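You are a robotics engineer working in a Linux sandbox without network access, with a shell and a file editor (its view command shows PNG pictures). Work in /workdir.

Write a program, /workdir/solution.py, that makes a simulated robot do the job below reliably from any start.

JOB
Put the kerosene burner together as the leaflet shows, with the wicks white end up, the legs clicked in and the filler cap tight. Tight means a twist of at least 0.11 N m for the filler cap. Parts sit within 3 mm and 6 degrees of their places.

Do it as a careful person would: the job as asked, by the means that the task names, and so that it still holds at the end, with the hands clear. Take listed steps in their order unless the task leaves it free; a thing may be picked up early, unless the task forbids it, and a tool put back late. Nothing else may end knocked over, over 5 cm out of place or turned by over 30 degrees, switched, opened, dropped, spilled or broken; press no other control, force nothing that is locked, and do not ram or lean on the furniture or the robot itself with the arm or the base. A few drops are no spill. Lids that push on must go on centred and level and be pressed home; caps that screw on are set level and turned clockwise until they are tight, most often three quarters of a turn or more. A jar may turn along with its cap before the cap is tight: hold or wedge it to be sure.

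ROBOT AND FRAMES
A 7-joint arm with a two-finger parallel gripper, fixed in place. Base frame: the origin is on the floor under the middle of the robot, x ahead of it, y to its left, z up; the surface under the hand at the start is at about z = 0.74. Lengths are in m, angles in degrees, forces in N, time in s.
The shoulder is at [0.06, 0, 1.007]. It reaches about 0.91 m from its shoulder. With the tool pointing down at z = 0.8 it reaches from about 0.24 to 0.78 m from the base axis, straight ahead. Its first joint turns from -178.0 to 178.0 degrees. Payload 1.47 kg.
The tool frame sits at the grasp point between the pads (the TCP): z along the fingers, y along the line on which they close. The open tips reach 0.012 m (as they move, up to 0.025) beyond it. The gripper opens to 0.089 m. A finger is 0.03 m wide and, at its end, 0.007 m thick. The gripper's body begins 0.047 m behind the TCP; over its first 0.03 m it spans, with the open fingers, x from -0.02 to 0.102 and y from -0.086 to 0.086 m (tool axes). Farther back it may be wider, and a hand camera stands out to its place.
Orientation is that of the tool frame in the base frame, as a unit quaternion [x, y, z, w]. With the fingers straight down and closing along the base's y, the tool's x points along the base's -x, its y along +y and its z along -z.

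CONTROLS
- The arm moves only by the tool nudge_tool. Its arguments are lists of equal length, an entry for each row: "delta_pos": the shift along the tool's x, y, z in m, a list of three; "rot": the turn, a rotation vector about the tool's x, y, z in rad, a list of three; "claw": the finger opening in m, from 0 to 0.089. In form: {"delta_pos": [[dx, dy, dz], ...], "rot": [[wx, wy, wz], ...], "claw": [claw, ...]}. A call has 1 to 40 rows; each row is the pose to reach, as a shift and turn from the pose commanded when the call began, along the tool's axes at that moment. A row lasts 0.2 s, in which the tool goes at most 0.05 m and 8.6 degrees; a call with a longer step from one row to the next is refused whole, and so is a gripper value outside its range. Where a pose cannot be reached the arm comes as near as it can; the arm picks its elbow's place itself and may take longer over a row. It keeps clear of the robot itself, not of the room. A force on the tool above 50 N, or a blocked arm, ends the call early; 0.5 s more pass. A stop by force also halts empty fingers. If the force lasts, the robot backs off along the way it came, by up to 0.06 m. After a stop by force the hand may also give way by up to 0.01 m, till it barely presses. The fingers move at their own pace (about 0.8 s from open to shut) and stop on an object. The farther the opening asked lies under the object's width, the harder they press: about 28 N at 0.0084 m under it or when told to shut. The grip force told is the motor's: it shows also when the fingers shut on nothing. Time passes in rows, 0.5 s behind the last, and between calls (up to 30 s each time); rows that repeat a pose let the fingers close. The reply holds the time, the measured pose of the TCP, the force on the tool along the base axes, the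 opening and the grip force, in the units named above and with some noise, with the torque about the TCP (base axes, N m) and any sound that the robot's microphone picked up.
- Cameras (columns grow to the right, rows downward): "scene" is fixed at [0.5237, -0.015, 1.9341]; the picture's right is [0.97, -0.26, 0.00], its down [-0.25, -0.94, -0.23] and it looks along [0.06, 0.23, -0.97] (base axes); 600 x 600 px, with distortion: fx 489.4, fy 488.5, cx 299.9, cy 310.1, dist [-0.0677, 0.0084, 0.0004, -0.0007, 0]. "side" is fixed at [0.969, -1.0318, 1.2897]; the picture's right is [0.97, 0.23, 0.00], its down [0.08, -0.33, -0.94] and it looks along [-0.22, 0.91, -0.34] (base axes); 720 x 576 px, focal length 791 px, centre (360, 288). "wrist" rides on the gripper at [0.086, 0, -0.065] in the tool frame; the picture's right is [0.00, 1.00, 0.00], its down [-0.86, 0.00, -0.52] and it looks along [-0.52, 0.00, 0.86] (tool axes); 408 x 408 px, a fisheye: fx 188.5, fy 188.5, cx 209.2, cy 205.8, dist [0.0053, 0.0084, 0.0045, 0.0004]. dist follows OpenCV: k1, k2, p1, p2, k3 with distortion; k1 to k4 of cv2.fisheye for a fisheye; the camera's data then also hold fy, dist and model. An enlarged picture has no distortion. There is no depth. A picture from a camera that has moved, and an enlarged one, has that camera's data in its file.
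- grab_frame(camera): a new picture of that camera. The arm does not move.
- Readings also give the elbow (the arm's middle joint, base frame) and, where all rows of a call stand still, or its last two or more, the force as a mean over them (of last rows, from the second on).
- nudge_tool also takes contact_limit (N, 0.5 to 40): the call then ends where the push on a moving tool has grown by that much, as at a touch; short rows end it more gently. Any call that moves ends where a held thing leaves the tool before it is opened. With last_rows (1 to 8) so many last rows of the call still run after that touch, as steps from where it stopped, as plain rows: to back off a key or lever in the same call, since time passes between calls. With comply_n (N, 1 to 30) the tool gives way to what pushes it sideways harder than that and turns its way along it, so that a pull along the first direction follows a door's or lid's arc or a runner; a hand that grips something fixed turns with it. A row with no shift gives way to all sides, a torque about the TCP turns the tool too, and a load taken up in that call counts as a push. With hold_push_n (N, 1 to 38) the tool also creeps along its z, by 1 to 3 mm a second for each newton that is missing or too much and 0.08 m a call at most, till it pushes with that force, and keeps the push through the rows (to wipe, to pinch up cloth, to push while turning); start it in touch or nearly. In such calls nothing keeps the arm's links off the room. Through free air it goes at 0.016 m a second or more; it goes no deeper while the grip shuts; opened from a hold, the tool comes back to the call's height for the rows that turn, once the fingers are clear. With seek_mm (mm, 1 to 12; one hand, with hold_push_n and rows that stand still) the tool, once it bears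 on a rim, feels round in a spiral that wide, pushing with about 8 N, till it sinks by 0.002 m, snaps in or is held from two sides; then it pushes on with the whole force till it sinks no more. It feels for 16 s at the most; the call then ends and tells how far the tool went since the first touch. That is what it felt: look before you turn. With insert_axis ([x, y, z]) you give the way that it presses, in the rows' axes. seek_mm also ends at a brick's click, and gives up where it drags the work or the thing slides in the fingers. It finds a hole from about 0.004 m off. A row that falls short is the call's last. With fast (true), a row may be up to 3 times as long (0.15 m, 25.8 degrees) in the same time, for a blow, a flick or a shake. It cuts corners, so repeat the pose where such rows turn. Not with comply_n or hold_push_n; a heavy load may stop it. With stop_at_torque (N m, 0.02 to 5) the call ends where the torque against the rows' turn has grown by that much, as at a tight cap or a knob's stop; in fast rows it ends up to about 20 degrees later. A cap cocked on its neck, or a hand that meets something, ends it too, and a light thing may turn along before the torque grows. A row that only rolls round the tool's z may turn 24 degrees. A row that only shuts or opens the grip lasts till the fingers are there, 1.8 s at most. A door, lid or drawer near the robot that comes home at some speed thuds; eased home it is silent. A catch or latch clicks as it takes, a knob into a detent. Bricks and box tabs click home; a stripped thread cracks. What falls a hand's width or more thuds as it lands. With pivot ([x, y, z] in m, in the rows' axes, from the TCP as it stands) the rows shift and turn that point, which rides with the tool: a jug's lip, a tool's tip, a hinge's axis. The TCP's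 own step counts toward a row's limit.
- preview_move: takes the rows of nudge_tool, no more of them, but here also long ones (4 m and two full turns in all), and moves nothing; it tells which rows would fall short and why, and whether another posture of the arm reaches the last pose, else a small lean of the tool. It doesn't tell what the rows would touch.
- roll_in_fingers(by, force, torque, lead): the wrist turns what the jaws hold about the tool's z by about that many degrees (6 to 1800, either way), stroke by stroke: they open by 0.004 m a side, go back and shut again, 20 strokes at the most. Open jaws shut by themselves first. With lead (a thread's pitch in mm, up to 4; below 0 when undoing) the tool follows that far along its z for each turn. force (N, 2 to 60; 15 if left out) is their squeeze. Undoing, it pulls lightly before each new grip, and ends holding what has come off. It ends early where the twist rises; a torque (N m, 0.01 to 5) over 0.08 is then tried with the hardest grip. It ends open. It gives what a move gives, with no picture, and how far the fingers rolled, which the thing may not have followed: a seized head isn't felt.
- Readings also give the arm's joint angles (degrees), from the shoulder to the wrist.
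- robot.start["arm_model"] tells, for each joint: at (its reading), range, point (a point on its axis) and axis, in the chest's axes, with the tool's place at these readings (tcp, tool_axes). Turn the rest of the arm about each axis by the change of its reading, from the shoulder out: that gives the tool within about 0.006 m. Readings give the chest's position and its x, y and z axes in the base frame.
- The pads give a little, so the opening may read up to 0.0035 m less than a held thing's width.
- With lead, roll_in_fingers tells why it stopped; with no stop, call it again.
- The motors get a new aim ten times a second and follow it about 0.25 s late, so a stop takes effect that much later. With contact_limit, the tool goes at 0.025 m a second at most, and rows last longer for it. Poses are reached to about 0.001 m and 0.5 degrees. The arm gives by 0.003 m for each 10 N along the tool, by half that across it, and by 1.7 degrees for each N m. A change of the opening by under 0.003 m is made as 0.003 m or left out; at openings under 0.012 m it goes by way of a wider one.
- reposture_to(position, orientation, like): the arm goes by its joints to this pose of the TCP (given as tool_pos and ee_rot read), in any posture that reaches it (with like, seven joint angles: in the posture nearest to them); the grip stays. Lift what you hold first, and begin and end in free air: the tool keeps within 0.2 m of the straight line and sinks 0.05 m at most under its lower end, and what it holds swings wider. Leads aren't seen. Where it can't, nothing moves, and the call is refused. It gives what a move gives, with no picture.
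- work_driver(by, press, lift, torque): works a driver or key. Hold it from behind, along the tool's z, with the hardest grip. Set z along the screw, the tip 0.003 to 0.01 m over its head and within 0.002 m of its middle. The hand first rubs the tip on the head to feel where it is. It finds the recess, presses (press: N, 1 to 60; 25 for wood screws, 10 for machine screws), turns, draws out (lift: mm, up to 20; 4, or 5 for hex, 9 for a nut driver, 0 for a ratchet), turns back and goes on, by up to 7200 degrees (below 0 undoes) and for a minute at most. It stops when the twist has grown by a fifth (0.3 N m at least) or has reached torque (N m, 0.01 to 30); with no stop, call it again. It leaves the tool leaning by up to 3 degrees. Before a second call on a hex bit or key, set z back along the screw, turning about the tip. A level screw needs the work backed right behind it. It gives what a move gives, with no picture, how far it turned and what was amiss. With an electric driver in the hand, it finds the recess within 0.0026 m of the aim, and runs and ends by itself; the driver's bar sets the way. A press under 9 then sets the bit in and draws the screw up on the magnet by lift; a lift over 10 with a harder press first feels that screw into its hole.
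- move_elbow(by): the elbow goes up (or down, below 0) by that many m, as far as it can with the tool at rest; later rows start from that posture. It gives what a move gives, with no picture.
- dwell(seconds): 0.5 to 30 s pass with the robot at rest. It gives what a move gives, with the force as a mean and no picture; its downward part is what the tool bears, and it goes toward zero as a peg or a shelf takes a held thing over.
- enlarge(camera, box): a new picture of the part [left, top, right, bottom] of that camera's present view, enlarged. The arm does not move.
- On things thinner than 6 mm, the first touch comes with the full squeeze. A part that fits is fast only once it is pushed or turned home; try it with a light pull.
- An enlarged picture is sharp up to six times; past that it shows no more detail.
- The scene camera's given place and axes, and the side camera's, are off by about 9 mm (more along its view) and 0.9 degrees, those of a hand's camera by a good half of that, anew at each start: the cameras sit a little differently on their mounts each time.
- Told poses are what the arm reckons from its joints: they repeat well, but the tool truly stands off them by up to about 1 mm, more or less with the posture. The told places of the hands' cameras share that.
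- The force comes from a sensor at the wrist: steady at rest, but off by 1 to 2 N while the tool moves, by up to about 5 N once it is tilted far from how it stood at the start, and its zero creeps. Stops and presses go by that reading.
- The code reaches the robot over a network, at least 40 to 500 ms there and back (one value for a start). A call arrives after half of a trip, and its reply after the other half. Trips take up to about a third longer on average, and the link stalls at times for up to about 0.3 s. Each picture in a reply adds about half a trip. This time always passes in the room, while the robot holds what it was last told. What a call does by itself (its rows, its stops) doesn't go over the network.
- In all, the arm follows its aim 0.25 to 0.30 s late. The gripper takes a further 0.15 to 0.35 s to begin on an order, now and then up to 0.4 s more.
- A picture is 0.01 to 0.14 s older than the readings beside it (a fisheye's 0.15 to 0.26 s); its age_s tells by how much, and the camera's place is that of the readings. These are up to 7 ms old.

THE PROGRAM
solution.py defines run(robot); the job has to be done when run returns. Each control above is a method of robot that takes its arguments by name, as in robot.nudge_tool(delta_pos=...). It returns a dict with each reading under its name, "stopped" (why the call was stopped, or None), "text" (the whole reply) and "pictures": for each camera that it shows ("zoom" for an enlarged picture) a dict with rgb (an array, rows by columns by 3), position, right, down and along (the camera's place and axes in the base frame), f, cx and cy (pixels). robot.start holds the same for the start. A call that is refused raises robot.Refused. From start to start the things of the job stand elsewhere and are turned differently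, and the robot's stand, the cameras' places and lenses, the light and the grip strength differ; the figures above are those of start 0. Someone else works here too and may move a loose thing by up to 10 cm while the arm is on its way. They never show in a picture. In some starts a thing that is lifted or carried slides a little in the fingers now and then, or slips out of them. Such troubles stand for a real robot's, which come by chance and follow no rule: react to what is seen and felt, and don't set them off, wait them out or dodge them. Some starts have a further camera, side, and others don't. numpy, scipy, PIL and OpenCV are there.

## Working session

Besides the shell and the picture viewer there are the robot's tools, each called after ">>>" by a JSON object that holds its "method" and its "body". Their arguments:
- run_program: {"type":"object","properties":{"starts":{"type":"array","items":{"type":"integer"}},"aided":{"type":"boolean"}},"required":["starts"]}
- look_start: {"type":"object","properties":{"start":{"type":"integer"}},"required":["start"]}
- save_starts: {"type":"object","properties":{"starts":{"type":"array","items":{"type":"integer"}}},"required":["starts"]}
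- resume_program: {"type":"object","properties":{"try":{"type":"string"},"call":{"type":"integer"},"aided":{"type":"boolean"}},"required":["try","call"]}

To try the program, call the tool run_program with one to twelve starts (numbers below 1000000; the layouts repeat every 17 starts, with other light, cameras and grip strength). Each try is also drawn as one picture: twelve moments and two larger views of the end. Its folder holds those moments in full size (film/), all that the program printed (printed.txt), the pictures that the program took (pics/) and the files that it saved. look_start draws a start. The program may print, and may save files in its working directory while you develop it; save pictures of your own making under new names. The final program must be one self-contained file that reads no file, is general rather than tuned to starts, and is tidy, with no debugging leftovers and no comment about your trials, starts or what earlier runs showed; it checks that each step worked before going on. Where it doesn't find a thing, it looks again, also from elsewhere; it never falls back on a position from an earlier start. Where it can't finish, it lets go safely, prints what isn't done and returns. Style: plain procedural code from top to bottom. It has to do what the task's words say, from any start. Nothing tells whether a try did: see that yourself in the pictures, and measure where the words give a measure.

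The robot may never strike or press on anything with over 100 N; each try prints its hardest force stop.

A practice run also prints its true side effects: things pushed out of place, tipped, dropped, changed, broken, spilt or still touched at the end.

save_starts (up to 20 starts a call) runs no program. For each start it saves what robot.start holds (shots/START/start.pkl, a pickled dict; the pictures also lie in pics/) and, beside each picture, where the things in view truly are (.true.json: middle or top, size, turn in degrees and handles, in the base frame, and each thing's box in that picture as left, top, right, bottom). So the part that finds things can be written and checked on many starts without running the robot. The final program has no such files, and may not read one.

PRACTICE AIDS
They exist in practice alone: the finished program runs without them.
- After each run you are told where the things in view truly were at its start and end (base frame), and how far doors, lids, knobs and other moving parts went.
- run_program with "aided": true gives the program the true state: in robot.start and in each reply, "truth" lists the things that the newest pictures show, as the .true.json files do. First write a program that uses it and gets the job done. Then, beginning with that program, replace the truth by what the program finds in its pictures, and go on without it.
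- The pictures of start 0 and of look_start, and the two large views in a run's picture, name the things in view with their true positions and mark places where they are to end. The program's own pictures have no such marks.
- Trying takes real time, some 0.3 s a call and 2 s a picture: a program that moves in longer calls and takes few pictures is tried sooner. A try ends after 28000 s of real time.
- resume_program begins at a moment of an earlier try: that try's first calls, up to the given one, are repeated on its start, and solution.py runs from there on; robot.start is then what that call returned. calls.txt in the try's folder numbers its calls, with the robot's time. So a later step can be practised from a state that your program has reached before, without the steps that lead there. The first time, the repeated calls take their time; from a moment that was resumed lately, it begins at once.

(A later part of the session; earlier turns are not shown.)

View /workdir/v/c.png

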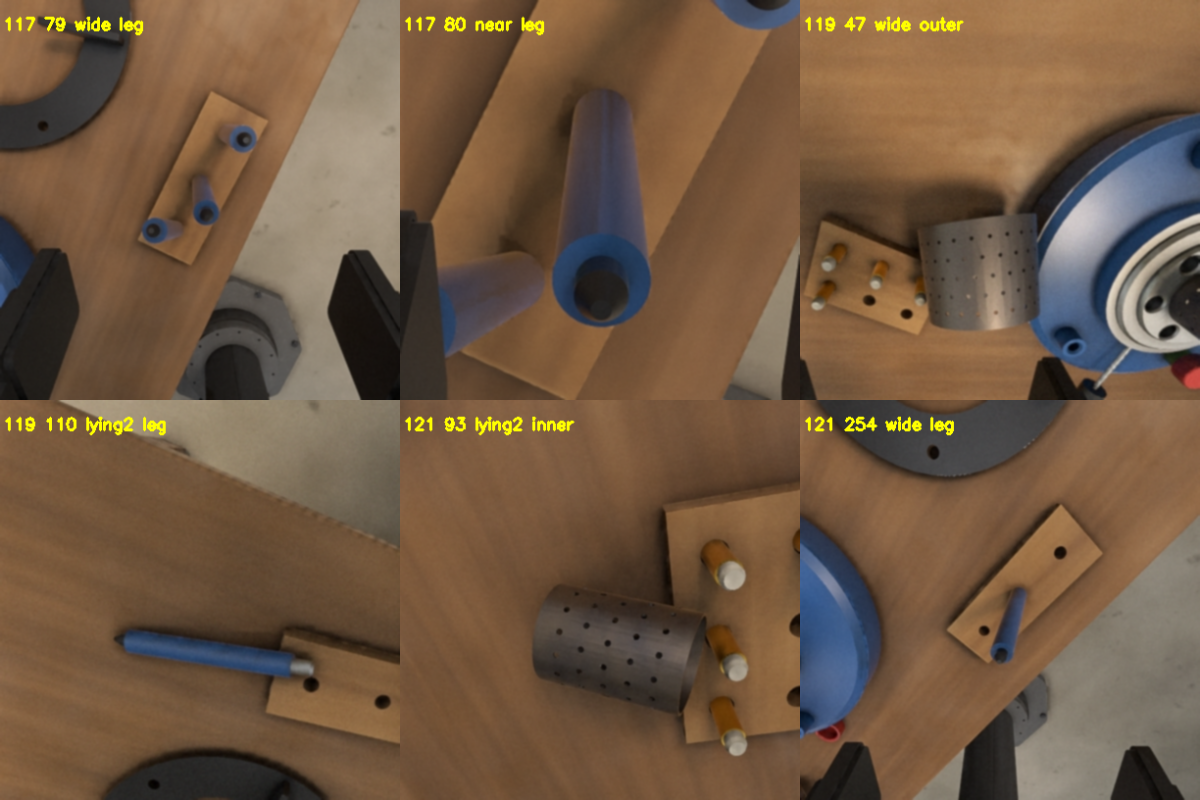

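```bash
cd /workdir && ls && wc -l src/*
```

```text
boards.pkl
build.py
c1.py
cal.pkl
dev.py
ed.py
geo.py
lib0.py
mont.py
o1
o2
old
pics
runs
shots
show.py
skin_leg.npy
skin_wick.npy
solution.py
src
start0
strips.pkl
t_band.py
t_bench.py
t_c.py
t_cal.py
t_cal2.py
t_cal3.py
t_feat.py
t_leaf.py
t_lie.py
t_lie2.py
t_lie3.py
t_load.py
t_mem.py
t_ml.py
t_moves.py
t_near.py
t_np.py
t_ov.py
t_plan.py
t_prof.py
t_rise.py
t_rise2.py
t_sc.py
t_skin.py
t_sum.py
t_sur.py
t_sw.py
t_true.py
t_wr.py
t_x.py
v
x1.pkl
x2.pkl
x_cap.py
x_drop.py
x_drop2.py
x_sweep.py
x_topple.py
   95 src/a_head.py
  173 src/b_shapes.py
  427 src/c_vision.py
  267 src/d_motion.py
  212 src/e_plan.py
  264 src/f_find.py
  363 src/g_steps.py
   39 src/z_debug.py
 1840 total
```

```bash
cd /workdir && cat src/a_head.py src/b_shapes.py
```

```text
"""Puts the kerosene burner together in the leaflet's order.

The scene camera gives the rough places. The hand camera, calibrated on the tank,
measures each part on the table, in the fingers and on its seat by fitting the
part's outline to the picture. Lengths are in m, angles in rad, poses are 4 x 4.
"""
import pickle, os  #DBG
from functools import lru_cache
from types import SimpleNamespace as Bag

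import cv2
import numpy as np
from scipy.optimize import least_squares
from scipy.spatial.transform import Rotation

DEG = np.pi / 180
UP = np.array([0.0, 0.0, 1.0])
SHOULDER = np.array([0.06, 0.0, 1.007])
TABLE_HEIGHT = 0.74

S = Bag()  # the robot and all that is known of the room; filled by run()


class Mishap(Exception):
    """A step did not go as meant and has to be begun again."""


# ---------------------------------------------------------------- geometry

def turn(vector):
    return Rotation.from_rotvec(vector).as_matrix()


def turn_vector(axes):
    return Rotation.from_matrix(axes).as_rotvec()


def pose(position=(0, 0, 0), axes=np.eye(3)):
    matrix = np.eye(4)
    matrix[:3, :3], matrix[:3, 3] = axes, position
    return matrix


def upright(x, y, z, yaw=0.0):
    return pose((x, y, z), turn(yaw * UP))


def raised(frame, by):
    return pose(frame[:3, 3] + by * UP, frame[:3, :3])


def carry_points(frame, points):
    return np.asarray(points) @ frame[:3, :3].T + frame[:3, 3]


def inverse(frame):
    return np.linalg.inv(frame)


def wrap(angle):
    return (angle + np.pi) % (2 * np.pi) - np.pi


def polar(radius, angle):
    return radius * np.cos(angle), radius * np.sin(angle)


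def bearing(point):
    return np.arctan2(point[1] - SHOULDER[1], point[0] - SHOULDER[0])


def yaw_of(frame):
    return np.arctan2(frame[1, 0], frame[0, 0])


def tilt_of(frame):
    return np.arccos(np.clip(frame[2, 2], -1, 1))


def apart(first, second):
    """Distance between two poses, seen from above."""
    return np.linalg.norm(first[:2, 3] - second[:2, 3])


def slid(old, new):
    """The old pose, shifted and turned on the table as far as the new one is."""
    spin = turn_vector(new[:3, :3] @ old[:3, :3].T)[2]
    return pose((*new[:2, 3], old[2, 3]), turn(spin * UP) @ old[:3, :3])


def circle(radius, count, x=0.0, y=0.0, z=0.0):
    dx, dy = polar(radius, (np.arange(count) + 0.5) * 2 * np.pi / count)
    return np.column_stack([x + dx, y + dy, np.full(count, z)])


# ---------------------------------------------------------------- the things
# Each shape has its origin in the middle of its foot.
#   drums:  solid bodies (x, y, inner radius, outer radius, low, high)
#   rims:   circular edges (x, y, z, radius, half width of a thin wall or 0)
#   flanks: outlines of cylinders (x, y, radius, low, high)
#   bars:   straight edges (from, to)
#   marks:  what to expect in a picture (feature, points, weight); enough: the score that counts as seen
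#   skin:   the colours of its surface (feature, points)
#   foot:   how high it stands over the table in its holder

HOLES = [polar(0.0345, 60 * k * DEG) for k in range(6)]
SOCKETS = [polar(0.097, (90 + 120 * k) * DEG) for k in range(3)]
NECK = polar(0.095, -73 * DEG)
FINS = [(30 + 120 * k) * DEG for k in range(3)]
HOLDER_TOP = 0.019


def shape(drums, marks, enough, rims=(), flanks=(), bars=(), skin=(), foot=0.0, yaws=(0.0,), grid=0.002):
    drums = np.array(drums, float)
    return Bag(drums=drums, rims=rims, flanks=flanks, bars=bars, marks=marks, enough=enough, skin=skin,
               foot=foot, yaws=yaws, grid=grid, height=drums[:, 5].max(),
               radius=(np.hypot(drums[:, 0], drums[:, 1]) + drums[:, 3]).max())


def spots(places, z):
    return np.array([(x, y, z) for x, y in places])


def axis_points(low, high, count):
    return np.linspace(low * UP, high * UP, count)


def sleeve(radius, low, high):
    return np.concatenate([circle(radius, 12, z=z) for z in np.linspace(low, high, 8)])


def tube_shape(inner, outer, height):
    middle, count = (inner + outer) / 2, int(outer * 1200)
    return shape(
        drums=[(0, 0, inner, outer, 0, height)],
        rims=[(0, 0, height, middle, (outer - inner) / 2), (0, 0, 0, inner, 0), (0, 0, 0, outer, 0)],
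        flanks=[(0, 0, outer, 0.004, height - 0.004)],
        marks=[('ridge', circle(middle, count, z=height), 1.0),
               ('ridge', circle(middle - 0.007, count // 2, z=height), -0.5),
               ('dark', circle(middle, count // 2, z=height / 2), 0.6),
               ('dark', circle(middle + 0.022, count // 2, z=height / 2), -0.4)],
        enough=0.5, grid=0.0015)


def tank_shape():
    steps = [(0.0191, 0.097), (0.0427, 0.090), (0.0544, 0.084), (0.064, 0.078), (0.1112, 0.058)]
    rod = [polar(r, 240 * DEG) for r in (0.075, 0.09, 0.105)]
    return shape(
        drums=[(0, 0, 0, r, 0, z) for r, z in steps + [(0.1205, 0.046)]]
        + [(x, y, 0, 0.0105, 0.058, 0.075) for x, y in SOCKETS]
        + [(*NECK, 0, 0.0111, 0.058, 0.078), (*polar(0.123, 240 * DEG), 0, 0.012, 0.058, 0.082)],
        rims=[(0, 0, z, r, 0) for r, z in steps[:4]] + [(0, 0, 0.046, 0.1207, 0)]
        + [(x, y, 0.090, 0.008, 0) for x, y in HOLES]
        + [(x, y, 0.075, r, 0) for x, y in SOCKETS for r in (0.0105, 0.0071)]
        + [(*NECK, 0.078, r, 0) for r in (0.0111, 0.0083)],
        marks=[('blue', circle(0.114, 24, z=0.055), 1.0), ('blue', circle(0.082, 12, z=0.058), 0.5),
               ('blue', circle(0.058, 18, z=0.08), -1.0), ('blue', circle(0.128, 24, z=0.046), -0.5),
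               ('fitting', circle(0.0097, 8, *NECK, z=0.078), 0.5), ('blue', spots(rod, 0.07), -0.1),
               ('pit', spots(HOLES, 0.088), 0.2), ('pit', spots(SOCKETS, 0.074), 0.2)],
        enough=1.0, yaws=np.arange(0, 360, 3) * DEG)


def ring_shape():
    bars = []
    for angle in FINS:
        along, across = np.array([*polar(1, angle), 0]), np.array([*polar(0.003, angle + 90 * DEG), 0])
        bars += [(0.046 * along + side + 0.032 * UP, 0.104 * along + side + 0.032 * UP)
                 for side in (across, -across)]
    tips = [polar(r, angle) for angle in FINS for r in (0.048, 0.056, 0.064)]
    return shape(
        drums=[(0, 0, 0.0736, 0.1117, 0.006, 0.012)]
        + [(*polar(r, angle), 0, 0.0035, 0.012, 0.032) for angle in FINS for r in np.arange(0.045, 0.106, 0.01)],
        rims=[(0, 0, 0.012, 0.1117, 0), (0, 0, 0.012, 0.0736, 0)] + [(x, y, 0.012, 0.0045, 0) for x, y in SOCKETS],
        bars=bars,
        marks=[('grey', circle(0.107, 18, z=0.012), 0.5), ('grey', circle(0.078, 18, z=0.012), 0.5),
               ('wood', circle(0.118, 18, z=0.01), 0.4), ('wood', circle(0.067, 18, z=0.01), 0.4),
               ('grey', spots(tips, 0.028), 0.3)],
        enough=1.45, yaws=np.arange(0, 120, 3) * DEG)


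SHAPES = {
    'tank': tank_shape(),
    'cap': shape(
        drums=[(0, 0, 0, 0.015, 0, 0.016)],
        rims=[(0, 0, 0.0155, 0.0146, 0), (0, 0, 0, 0.015, 0)], flanks=[(0, 0, 0.015, 0.002, 0.014)],
        marks=[('red', circle(0.011, 12, z=0.016), 1.0), ('red', circle(0.021, 12, z=0.012), -0.7)], enough=0.5),
    'wick': shape(
        drums=[(0, 0, 0, 0.0059, 0, 0.046), (0, 0, 0, 0.005, 0.046, 0.055)],
        rims=[(0, 0, 0.055, 0.004, 0), (0, 0, 0.046, 0.0054, 0), (0, 0, 0.001, 0.0057, 0)],
        flanks=[(0, 0, 0.0059, 0.003, 0.045), (0, 0, 0.0052, 0.048, 0.052)],
        marks=[('white', circle(0.002, 4, z=0.053), 1.0), ('white', circle(0.013, 8, z=0.051), -1.0),
               ('brass', axis_points(0.02, 0.04, 3), 0.5), ('cool', circle(0.014, 8, z=0.016), -0.5)],
        skin=[('brass', sleeve(0.0059, 0.003, 0.043)), ('pale', sleeve(0.005, 0.049, 0.055))],
        enough=0.6, foot=0.004, grid=0.0015),
    'inner': tube_shape(0.0227, 0.0239, 0.070),
    'outer': tube_shape(0.0451, 0.0464, 0.076),
    'spreader': shape(
        drums=[(0, 0, 0, 0.031, 0.006, 0.0085), (0, 0, 0, 0.007, 0.0085, 0.023)],
        rims=[(0, 0, 0.0085, 0.031, 0), (0, 0, 0.0222, 0.0066, 0)], flanks=[(0, 0, 0.007, 0.012, 0.021)],
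        marks=[('yellow', circle(0.027, 16, z=0.009), 0.7), ('yellow', circle(0.015, 8, z=0.01), 0.3),
               ('yellow', circle(0.036, 16, z=0.008), -0.7)], enough=0.55),
    'jacket': tube_shape(0.0576, 0.0589, 0.096),
    'leg': shape(
        drums=[(0, 0, 0, 0.005, 0, 0.0133), (0, 0, 0, 0.0075, 0.0133, 0.1233), (0, 0, 0, 0.0039, 0.1233, 0.13),
               (0, 0, 0, 0.002, 0.13, 0.135)],
        rims=[(0, 0, 0.1233, 0.0075, 0), (0, 0, 0.1233, 0.0039, 0), (0, 0, 0.0133, 0.0075, 0)],
        flanks=[(0, 0, 0.0075, 0.016, 0.121), (0, 0, 0.005, 0.003, 0.012), (0, 0, 0.0039, 0.125, 0.129)],
        marks=[('cool', axis_points(0.016, 0.11, 8), 1.0), ('blue', circle(0.0058, 6, z=0.1233), 0.6),
               ('blue', circle(0.013, 8, z=0.1233), -0.6), ('cool', circle(0.014, 8, z=0.014), -1.0)],
        skin=[('pale', sleeve(0.0075, 0.016, 0.12)), ('white', sleeve(0.005, 0.002, 0.01))],
        enough=0.65, foot=0.006, grid=0.0015),
    'ring': ring_shape(),
}


def lying_shape(kind, colour, ends=()):
    """How a fallen part looks. The origin is on the table under its middle, and x points to its top end."""
    half, radius = SHAPES[kind].height / 2, SHAPES[kind].radius
    wide, long, rows = 1.12 * radius + 0.005, half + 0.005, np.linspace(-0.85 * half, 0.85 * half, 5)
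    body = [(x, y * radius, z * radius) for x in rows for y, z in ((-0.7, 1.2), (0, 1.9), (0.7, 1.2))]
    beside = [(x, y, radius) for x in rows for y in (-wide, wide)]
    beyond = [(x, y * radius, z * radius) for x in (-long, long) for y in (-0.4, 0.4) for z in (0, 1.9)]
    marks = [(colour, body, 1.0), (colour, beside, -0.7), (colour, beyond, -0.5), ('wood', beside + beyond, 0.4)]
    marks += [('white', [(x, 0, radius)], 0.2) for x in ends]
    return Bag(marks=[(name, np.array(points), weight) for name, points, weight in marks],
               yaws=np.arange(0, 360 if ends else 180, 6) * DEG, foot=0.0, grid=0.003, radius=max(radius, 0.008))


LYING = {'wick': lying_shape('wick', 'yellow', [0.023]), 'leg': lying_shape('leg', 'blue', [-0.061]),
         **{kind: lying_shape(kind, 'grey') for kind in ('inner', 'outer', 'jacket')}}

# The leaflet's board: origin in the middle of its lower edge, x along it, leaning towards +y.
BOARD_HALF, BOARD_BACK, BOARD_TOP = 0.21, 0.14, 0.265
BOARD = Bag(
    marks=[('grey', np.linspace((-0.2, 0.005, 0.01), (0.2, 0.005, 0.01), 12), 1.0),
           ('wood', np.linspace((-0.2, -0.012, 0), (0.2, -0.012, 0), 12), 1.0),
           ('white', np.linspace((-0.2, 0.01, 0.02), (-0.2, 0.12, 0.23), 6), 0.5),
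           ('white', np.linspace((0.2, 0.01, 0.02), (0.2, 0.12, 0.23), 6), 0.5),
           ('wood', spots([(-0.225, 0), (0.225, 0)], 0), 0.4),
           ('print', np.array([(x, 0.53 * z, z) for x in np.linspace(-0.16, 0.16, 5) for z in (0.04, 0.1, 0.16)]),
            1.5)],
    yaws=np.arange(-150, -29, 2) * DEG, foot=0.0, grid=0.006, radius=0.2)

NAMES = {'tank': 'kerosene tank', 'cap': 'filler cap', 'wick': 'wick', 'inner': 'inner flame tube',
         'outer': 'outer flame tube', 'spreader': 'flame spreader', 'jacket': 'burner jacket',
         'leg': 'burner leg', 'ring': 'pot ring'}
COUNTS = {'spreader': 1, 'cap': 1, 'ring': 1, 'jacket': 1, 'outer': 1, 'inner': 1, 'leg': 3, 'wick': 6}


def tip_depth(opening):
    """How far the finger tips stand out beyond the TCP."""
    return np.sqrt(0.055 ** 2 - (opening / 2 - 0.009) ** 2) - 0.030


def hand_boxes(opening):
    """Fingers, links and body as boxes (low corner, high corner) in the tool frame; the pads come first."""
    tip, half = tip_depth(opening), opening / 2
    boxes = []
    for wide, inner, outer, back, front in [
            (0.0155, half, half + 0.007, tip - 0.04, tip),
            (0.009, half + 0.007, half + 0.013, tip - 0.04, tip - 0.006),
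            (0.015, half, half + 0.02, tip - 0.055, tip - 0.036),
            (0.015, half * 0.6, 0.053 + 0.75 * half, -0.09, tip - 0.055)]:
        boxes += [((-wide, inner, back), (wide, outer, front)), ((-wide, -outer, back), (wide, -inner, front))]
    return np.array(boxes + [((-0.025, -0.052, -0.09), (0.025, 0.052, -0.047)),
                             ((-0.052, -0.052, -0.16), (0.04, 0.052, -0.08))])
```

```bash
cd /workdir && cat src/f_find.py
```

```text
# ---------------------------------------------------------------- finding things

SURE, VERY_SURE = 0.48, 0.62  # the share of a thing's edges that must agree with a picture


def table_middle():
    camera = S.robot.start['pictures']['scene']
    return camera['position'] + camera['along'] * (TABLE_HEIGHT - camera['position'][2]) / camera['along'][2]


def park(side):
    """Takes the arm out of the scene camera's view, to the easier (0) or the other (1) side of the table."""
    if S.tank is not None:
        follow(glide(S.aim, drawn_in(max(S.aim, overhead(S.aim), key=lambda tool: tool[2, 3]))))
    middle = bearing(table_middle())
    angles = sorted([middle + 80 * DEG, middle - 80 * DEG], key=abs)
    for angle in angles[side:] + angles[:side] + [middle]:
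        if jump(pose((*(SHOULDER[:2] + polar(0.32, angle)), TABLE_HEIGHT + 0.36), hand_axes(angle))):
            return


def missing():
    """How many parts of each kind are not on the burner yet."""
    return {kind: count - [other for other, _ in S.fitted].count(kind) for kind, count in COUNTS.items()}


def on_burner(part):
    return part.frame[2, 3] > S.table + 0.04 and apart(part.frame, S.tank) < 0.12


def in_range(frame):
    return 0.27 < np.linalg.norm(frame[:2, 3] - SHOULDER[:2]) < 1.1


def survey(side=0):
    """Takes the rough places of the tank, the leaflet and the loose parts from the scene camera."""
    park(side)
    size = len(S.robot.start['pictures']['scene']['rgb'])
    tile = size // 2 + 10
    tiles = [S.robot.enlarge(camera='scene', box=[x, y, x + tile, y + tile])['pictures']['zoom']
             for x in (0, size - tile) for y in (0, size - tile)]
    S.overview = view = view_of(stitch(tiles))
    keep_scene(view)  #DBG
    view.frame = S.scene_error @ view.frame
    yaws = yaw_of(S.tank) + np.arange(-45, 46, 3) * DEG if S.fitted else None
    tank, board, things = read_overview(view, table_middle(), missing(), yaws)
    view.maps = {}
    if tank is None:
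        raise Mishap('the kerosene tank is not in sight')
    if not S.fitted or apart(tank, S.tank) > 0.015:
        S.tank = tank
    S.board = board
    S.loose = [*filter(on_burner, S.loose), *(Bag(kind=kind, frame=frame) for kind, frame in things if in_range(frame))]
    say('survey', [(t.kind, t.frame[:2, 3].round(3).tolist()) for t in S.loose], 'tank', S.tank[:2, 3].round(3))  #DBG


def around(middle, radius, height=0.0):
    return np.concatenate([circle(radius, 12, *middle[:2], S.table + z) for z in (0, height)])


def fit_from_afar(view, tank):
    """Fits the tank in a view whose camera may sit nearer or farther than it is told."""
    sight_line = view.frame[:3, 3] - carry_points(tank, 0.075 * UP)
    shifts = lattice(*[np.arange(-14, 14.1, 1.4) / 1000] * 2, np.arange(-16, 17, 4) / 1000, 0, 0, 0)
    shifts[:, :3] = shifts[:, :3] * (1, 1, 0) + shifts[:, 2:3] * sight_line / np.linalg.norm(sight_line)
    spins = lattice(*[(-0.001, 0, 0.001)] * 3, 0, 0, np.arange(-10, 10.1, 1) * DEG)
    fits = [locate(view, 'tank', start, spins, freedom=(0.01, 0.01, 0.01, 0.02, 0.02, 0.2), doubt=0)
            for start in search(view, 'tank', tank, shifts, (), pose(tank[:3, 3]), 0.0)]
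    return max(fits, key=lambda pair: pair[1], default=(tank, 0.0))


def learn_camera():
    """Looks at the tank from several sides to find both it and the hand camera exactly."""
    rough, first, views, tanks = S.tank, None, [], []
    stances = [(0, 0, 0.21), (-40, 0, 0.15), (-150, -20, 0.19), (-90, 0, 0.16), (0, 30, 0.2), (60, -25, 0.19),
               (110, 0, 0.16)]
    for spin, lean, height in stances * 2:
        axes = hand_axes(bearing(S.tank[:3, 3]) + spin * DEG, lean * DEG)
        goal = drawn_in(pose((*(S.tank[:2, 3] - 0.02 * axes[:2, 0]), S.table + height), axes))
        if first is None:
            jump(goal)
        travel(goal, OPEN)
        for radius in (0.125, 0.22) if views else (0.2,):
            view = look(around(S.tank[:3, 3], radius, 0.06))
            S.hand_tint = table_tint(view)[:2] if S.hand_tint is None else S.hand_tint
            yaws = yaw_of(S.tank) + np.arange(-9, 10, 3) * DEG * (1 if radius < 0.21 else 4)
            frame = scan(view, SHAPES['tank'], S.tank[:3, 3], radius - 0.08, yaws=yaws)[0][1]
            frame, support = fit_from_afar(view, frame)
            record('cal', view, [('tank', frame)], support)  #DBG
            if support > SURE:
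                break
        else:
            continue
        first = frame if first is None else first
        if views and apart(frame, S.tank) > 0.03:
            views, tanks = [], []
        views.append(view)
        tanks.append(frame)
        S.tank = upright(*frame[:2, 3], S.table, yaw_of(frame))
        if len(views) == len(stances):
            break
    if len(views) < 4:
        raise Mishap('the hand camera does not show the kerosene tank')
    mount, tank, supports = calibrate(views, tanks)
    say('mount', (mount[:3, 3] * 1e3).round(1), tank[:3, 3].round(4), np.round(supports, 2))  #DBG
    if np.median(supports) < 0.6:
        raise Mishap('the views of the kerosene tank do not agree')
    S.mount, S.tank, S.table = mount, tank, tank[2, 3]
    error = (tank if apart(tank, first) < 0.02 else first)[:2, 3] - rough[:2, 3]
    S.scene_error = pose((*error, 0)) @ S.scene_error
    S.overview.frame = S.scene_error @ S.overview.told
    for frame in [S.board] + [thing.frame for thing in S.loose]:
        frame[:3, 3] += (*error, S.table - rough[2, 3])


def floor_of(kind, frame):
    """The height under which a part is hidden in its holder."""
    return S.table + HOLDER_TOP - 0.001 if in_holder(kind, frame) else 0.0


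def open_ground(view, things=()):
    """The pixels that show neither the fingers, nor the tank, nor the given things."""
    covers = [hull_points(kind, frame) for kind, frame in [('tank', S.tank), *things]]
    if view.tool is None:
        covers.append(board_points(S.board))
    else:
        covers += [carry_points(view.tool, np.stack(np.meshgrid(*zip(low, high)), axis=-1).reshape(-1, 3))
                   for low, high in hand_boxes(view.opening)[:-1]]
    return 1 - np.max([silhouette(view, points) for points in covers], axis=0)


def find_standing(view, kind, middle, span, count, sure=SURE):
    """Up to count poses at which a hand camera's view shows a part of this kind standing on the table."""
    others = [(other, frame) for other, frame in things_but() if other != kind or frame[2, 3] > S.table + 0.03]
    found = []
    for score, frame in scan(view, SHAPES[kind], middle, span, count + 2, open_ground(view)):
        if score > 0.35 * SHAPES[kind].enough and apart(frame, S.tank) > 0.11 + SHAPES[kind].radius:
            found.append(locate(view, kind, frame, NEARBY, others, floor=floor_of(kind, frame), doubt=0))
    say('  find', kind, [round(float(support), 2) for _, support in found], quiet=True)  #DBG
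    frames = []
    for frame, support in sorted(found, key=lambda pair: -pair[1]):
        if support > sure and all(apart(frame, other) > 0.025 for other in frames):
            frames.append(upright(*frame[:2, 3], S.table + SHAPES[kind].foot, yaw_of(frame)))
    return frames[:count]


def look_around(part):
    """Renews the places of the loose parts near this one; gives those of its own kind that were seen."""
    middle = part.frame[:3, 3]
    view = look(around(middle, 0.11 + SHAPES[part.kind].radius / 2, SHAPES[part.kind].height))
    seen = []
    for kind, count in missing().items():
        old = [thing for thing in S.loose if thing.kind == kind]
        if any(apart(thing.frame, part.frame) < 0.22 for thing in old):
            centre = middle if kind == part.kind else np.mean([thing.frame[:3, 3] for thing in old], axis=0)
            new = [Bag(kind=kind, frame=frame) for frame in find_standing(view, kind, centre, 0.15, count)]
            kept = [thing for thing in old if all(apart(thing.frame, other.frame) > 0.02 for other in new)]
            S.loose = [thing for thing in S.loose if thing.kind != kind] + (new + kept)[:count]
            seen += new
    record('wide ' + part.kind, view, [(thing.kind, thing.frame) for thing in seen])  #DBG
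    return [thing for thing in seen if thing.kind == part.kind]


def search_table():
    """Looks the table over with the hand camera for standing parts that the scene camera does not show."""
    stops = [(0.76, side) for side in range(-54, 55, 18)] + [(0.48, side) for side in range(56, -57, -28)]
    for radius, side in stops:
        kinds = [thing.kind for thing in S.loose]
        lacking = {kind: count for kind, count in missing().items() if count > kinds.count(kind)}
        if not lacking:
            return
        heading = bearing(table_middle()) + side * DEG
        spot = np.array([*(SHOULDER[:2] + polar(radius, heading)), S.table])
        travel(drawn_in(raised(overhead(pose(spot, hand_axes(heading))), 0.04)), OPEN)
        view = look(around(spot, 0.18, 0.07))
        for kind, count in lacking.items():
            for frame in find_standing(view, kind, spot, 0.18, count, VERY_SURE):
                if all(apart(frame, thing.frame) > 0.025 for thing in S.loose):
                    S.loose.append(Bag(kind=kind, frame=frame))
        record('sweep', view, [(thing.kind, thing.frame) for thing in S.loose])  #DBG


def look_closely(part):
    """Measures a loose part from just above; tells whether it is still there."""
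    view = look(hull_points(part.kind, part.frame))
    frame, support = locate(view, part.kind, part.frame, NEARBY, things_but(part), basis=pose(part.frame[:3, 3]),
                            floor=floor_of(part.kind, part.frame))
    record('near ' + part.kind, view, [(part.kind, frame)], support, (frame - part.frame)[:3, 3] * 1e3)  #DBG
    if support > SURE:
        part.frame = slid(part.frame, frame)
    return support > (VERY_SURE if SHAPES[part.kind].foot else SURE)


def find_fallen(kind):
    """Seeks a part that has fallen over in the overview, and measures it from both sides with the hand camera."""
    model, others = LYING[kind], things_but()
    free = open_ground(S.overview, [thing for thing in others if thing[0] == 'ring'])
    for score, rough in scan(S.overview, model, S.tank[:2, 3], 0.75, 3, free):
        say('lying?', kind, score, rough[:2, 3].round(3).tolist())  #DBG
        if score < 0.62 or not in_range(rough):
            continue
        views = []
        for side in (90 * DEG, -90 * DEG):
            spin = np.clip(wrap(yaw_of(rough) + side - bearing(rough[:3, 3])), -140 * DEG, 140 * DEG)
            go_above(pose(rough[:3, 3], hand_axes(bearing(rough[:3, 3]) + spin)), OPEN)
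            views.append(look(around(rough[:3, 3], SHAPES[kind].height / 2 + 0.05, 2 * model.radius)))
            if len(views) == 1:
                rough = scan(views[0], coarse(model, 0.0015), rough[:3, 3], 0.05, 1, open_ground(views[0]))[0][1]
                record('lying1 ' + kind, views[0], [], rough[:2, 3].round(3).tolist())  #DBG
        frame, support = fit_lying(views, kind, rough, others)
        record('lying2 ' + kind, views[1], [(kind, frame)], support, tilt_of(frame) / DEG)  #DBG
        if support > 0.33:
            return Bag(kind=kind, frame=frame)
    raise Mishap(f'the {NAMES[kind]} was not found')


def find_tank(view, others=()):
    """Renews the tank's place from a view; tells whether the view shows it."""
    others = [*things_but()[1:], *others]
    changes = lattice(*[np.arange(-9, 9.1, 1) / 1000] * 2, 0, 0, 0, np.arange(-6, 6.1, 1.5) * DEG)
    frame, support = fit([view], 'tank', S.tank, others, (0.002, 0.002, 0.0003, 0.001, 0.001, 0.02))
    if support < 0.7:
        frame, support = locate(view, 'tank', frame, changes, others)
    if support < SURE:
        yaws = yaw_of(S.tank) + np.arange(-45, 46, 3) * DEG
        rough = scan(view, SHAPES['tank'], S.tank[:3, 3], 0.12, yaws=yaws)[0][1]
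        frame, support = locate(view, 'tank', rough, changes, others)
    S.note = f'tank {support:.2f} {((frame - S.tank)[:2, 3] * 1e3).round(1)} {wrap(yaw_of(frame) - yaw_of(S.tank)) / DEG:.1f}'  #DBG
    if support > SURE:
        S.tank = upright(*frame[:2, 3], S.table, yaw_of(frame))
    return support > SURE


def measure_load(view):
    """Renews how a wide part sits in the fingers, in which it may have slid or sagged."""
    kind = S.load[0]
    frame = S.at @ S.way.grip
    basis = upright(*carry_points(S.at, (tip_depth(view.opening) - 0.008) * UP), heading_of(S.at))
    slides, shifts = np.arange(-HANDLING[kind].depth, 0.001, 0.0007), np.arange(-2, 2.1, 0.5) / 1000
    sags = np.arange(-3, 3.1, 1) * DEG, np.arange(-8, 8.1, 1) * DEG * (2 if kind == 'ring' else 1)
    changes = [lattice(shifts, shifts, slides, 0, 0, 0), lattice(0, shifts[2:7:2], slides, *sags, 0)]
    if HANDLING[kind].wall:
        changes.append(lattice(0, shifts[2:7:2], (-0.0014, 0), *sags, np.arange(-10, 10.1, 1.25) * DEG))
    changes, swing = np.concatenate(changes), 0.05 if HANDLING[kind].wall else 0.02 if kind == 'ring' else 1e-4
    freedom = (0.001, 0.001, 0.002, 0.01, 0.01, swing)
    best, support = locate(view, kind, frame, changes, things_but(), freedom, basis, doubt=0.1)
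    change = inverse(basis) @ best @ inverse(frame) @ basis  #DBG
    S.note += f' load {support:.2f} {(change[:3, 3] * 1e3).round(1)} {(turn_vector(change[:3, :3]) / DEG).round(1)}'  #DBG
    if support > 0.4:
        S.load = kind, inverse(S.at) @ best


def find_on_seat(kind, seat):
    """The pose of a part that was let go on its seat, or None if it is not seen there."""
    grip, frame = HANDLING[kind], S.tank @ seat
    view = look(hull_points(kind, frame))
    nearby = np.arange(-6, 6.1, 1) / 1000
    changes = lattice(nearby, nearby, np.arange(0, grip.entry - seat[2, 3] + 0.002, 0.002), 0, 0, 0)
    found, support = locate(view, kind, frame, changes, things_but(), (0.002, 0.002, 0.002, 0.03, 0.03, 0.01),
                            floor=S.table + grip.entry if SHAPES[kind].foot else 0.0, doubt=0.15)
    record('seat ' + kind, view, [(kind, found)], support, (found - frame)[:3, 3] * 1e3, tilt_of(found) / DEG)  #DBG
    return found if support > 0.4 else None
```

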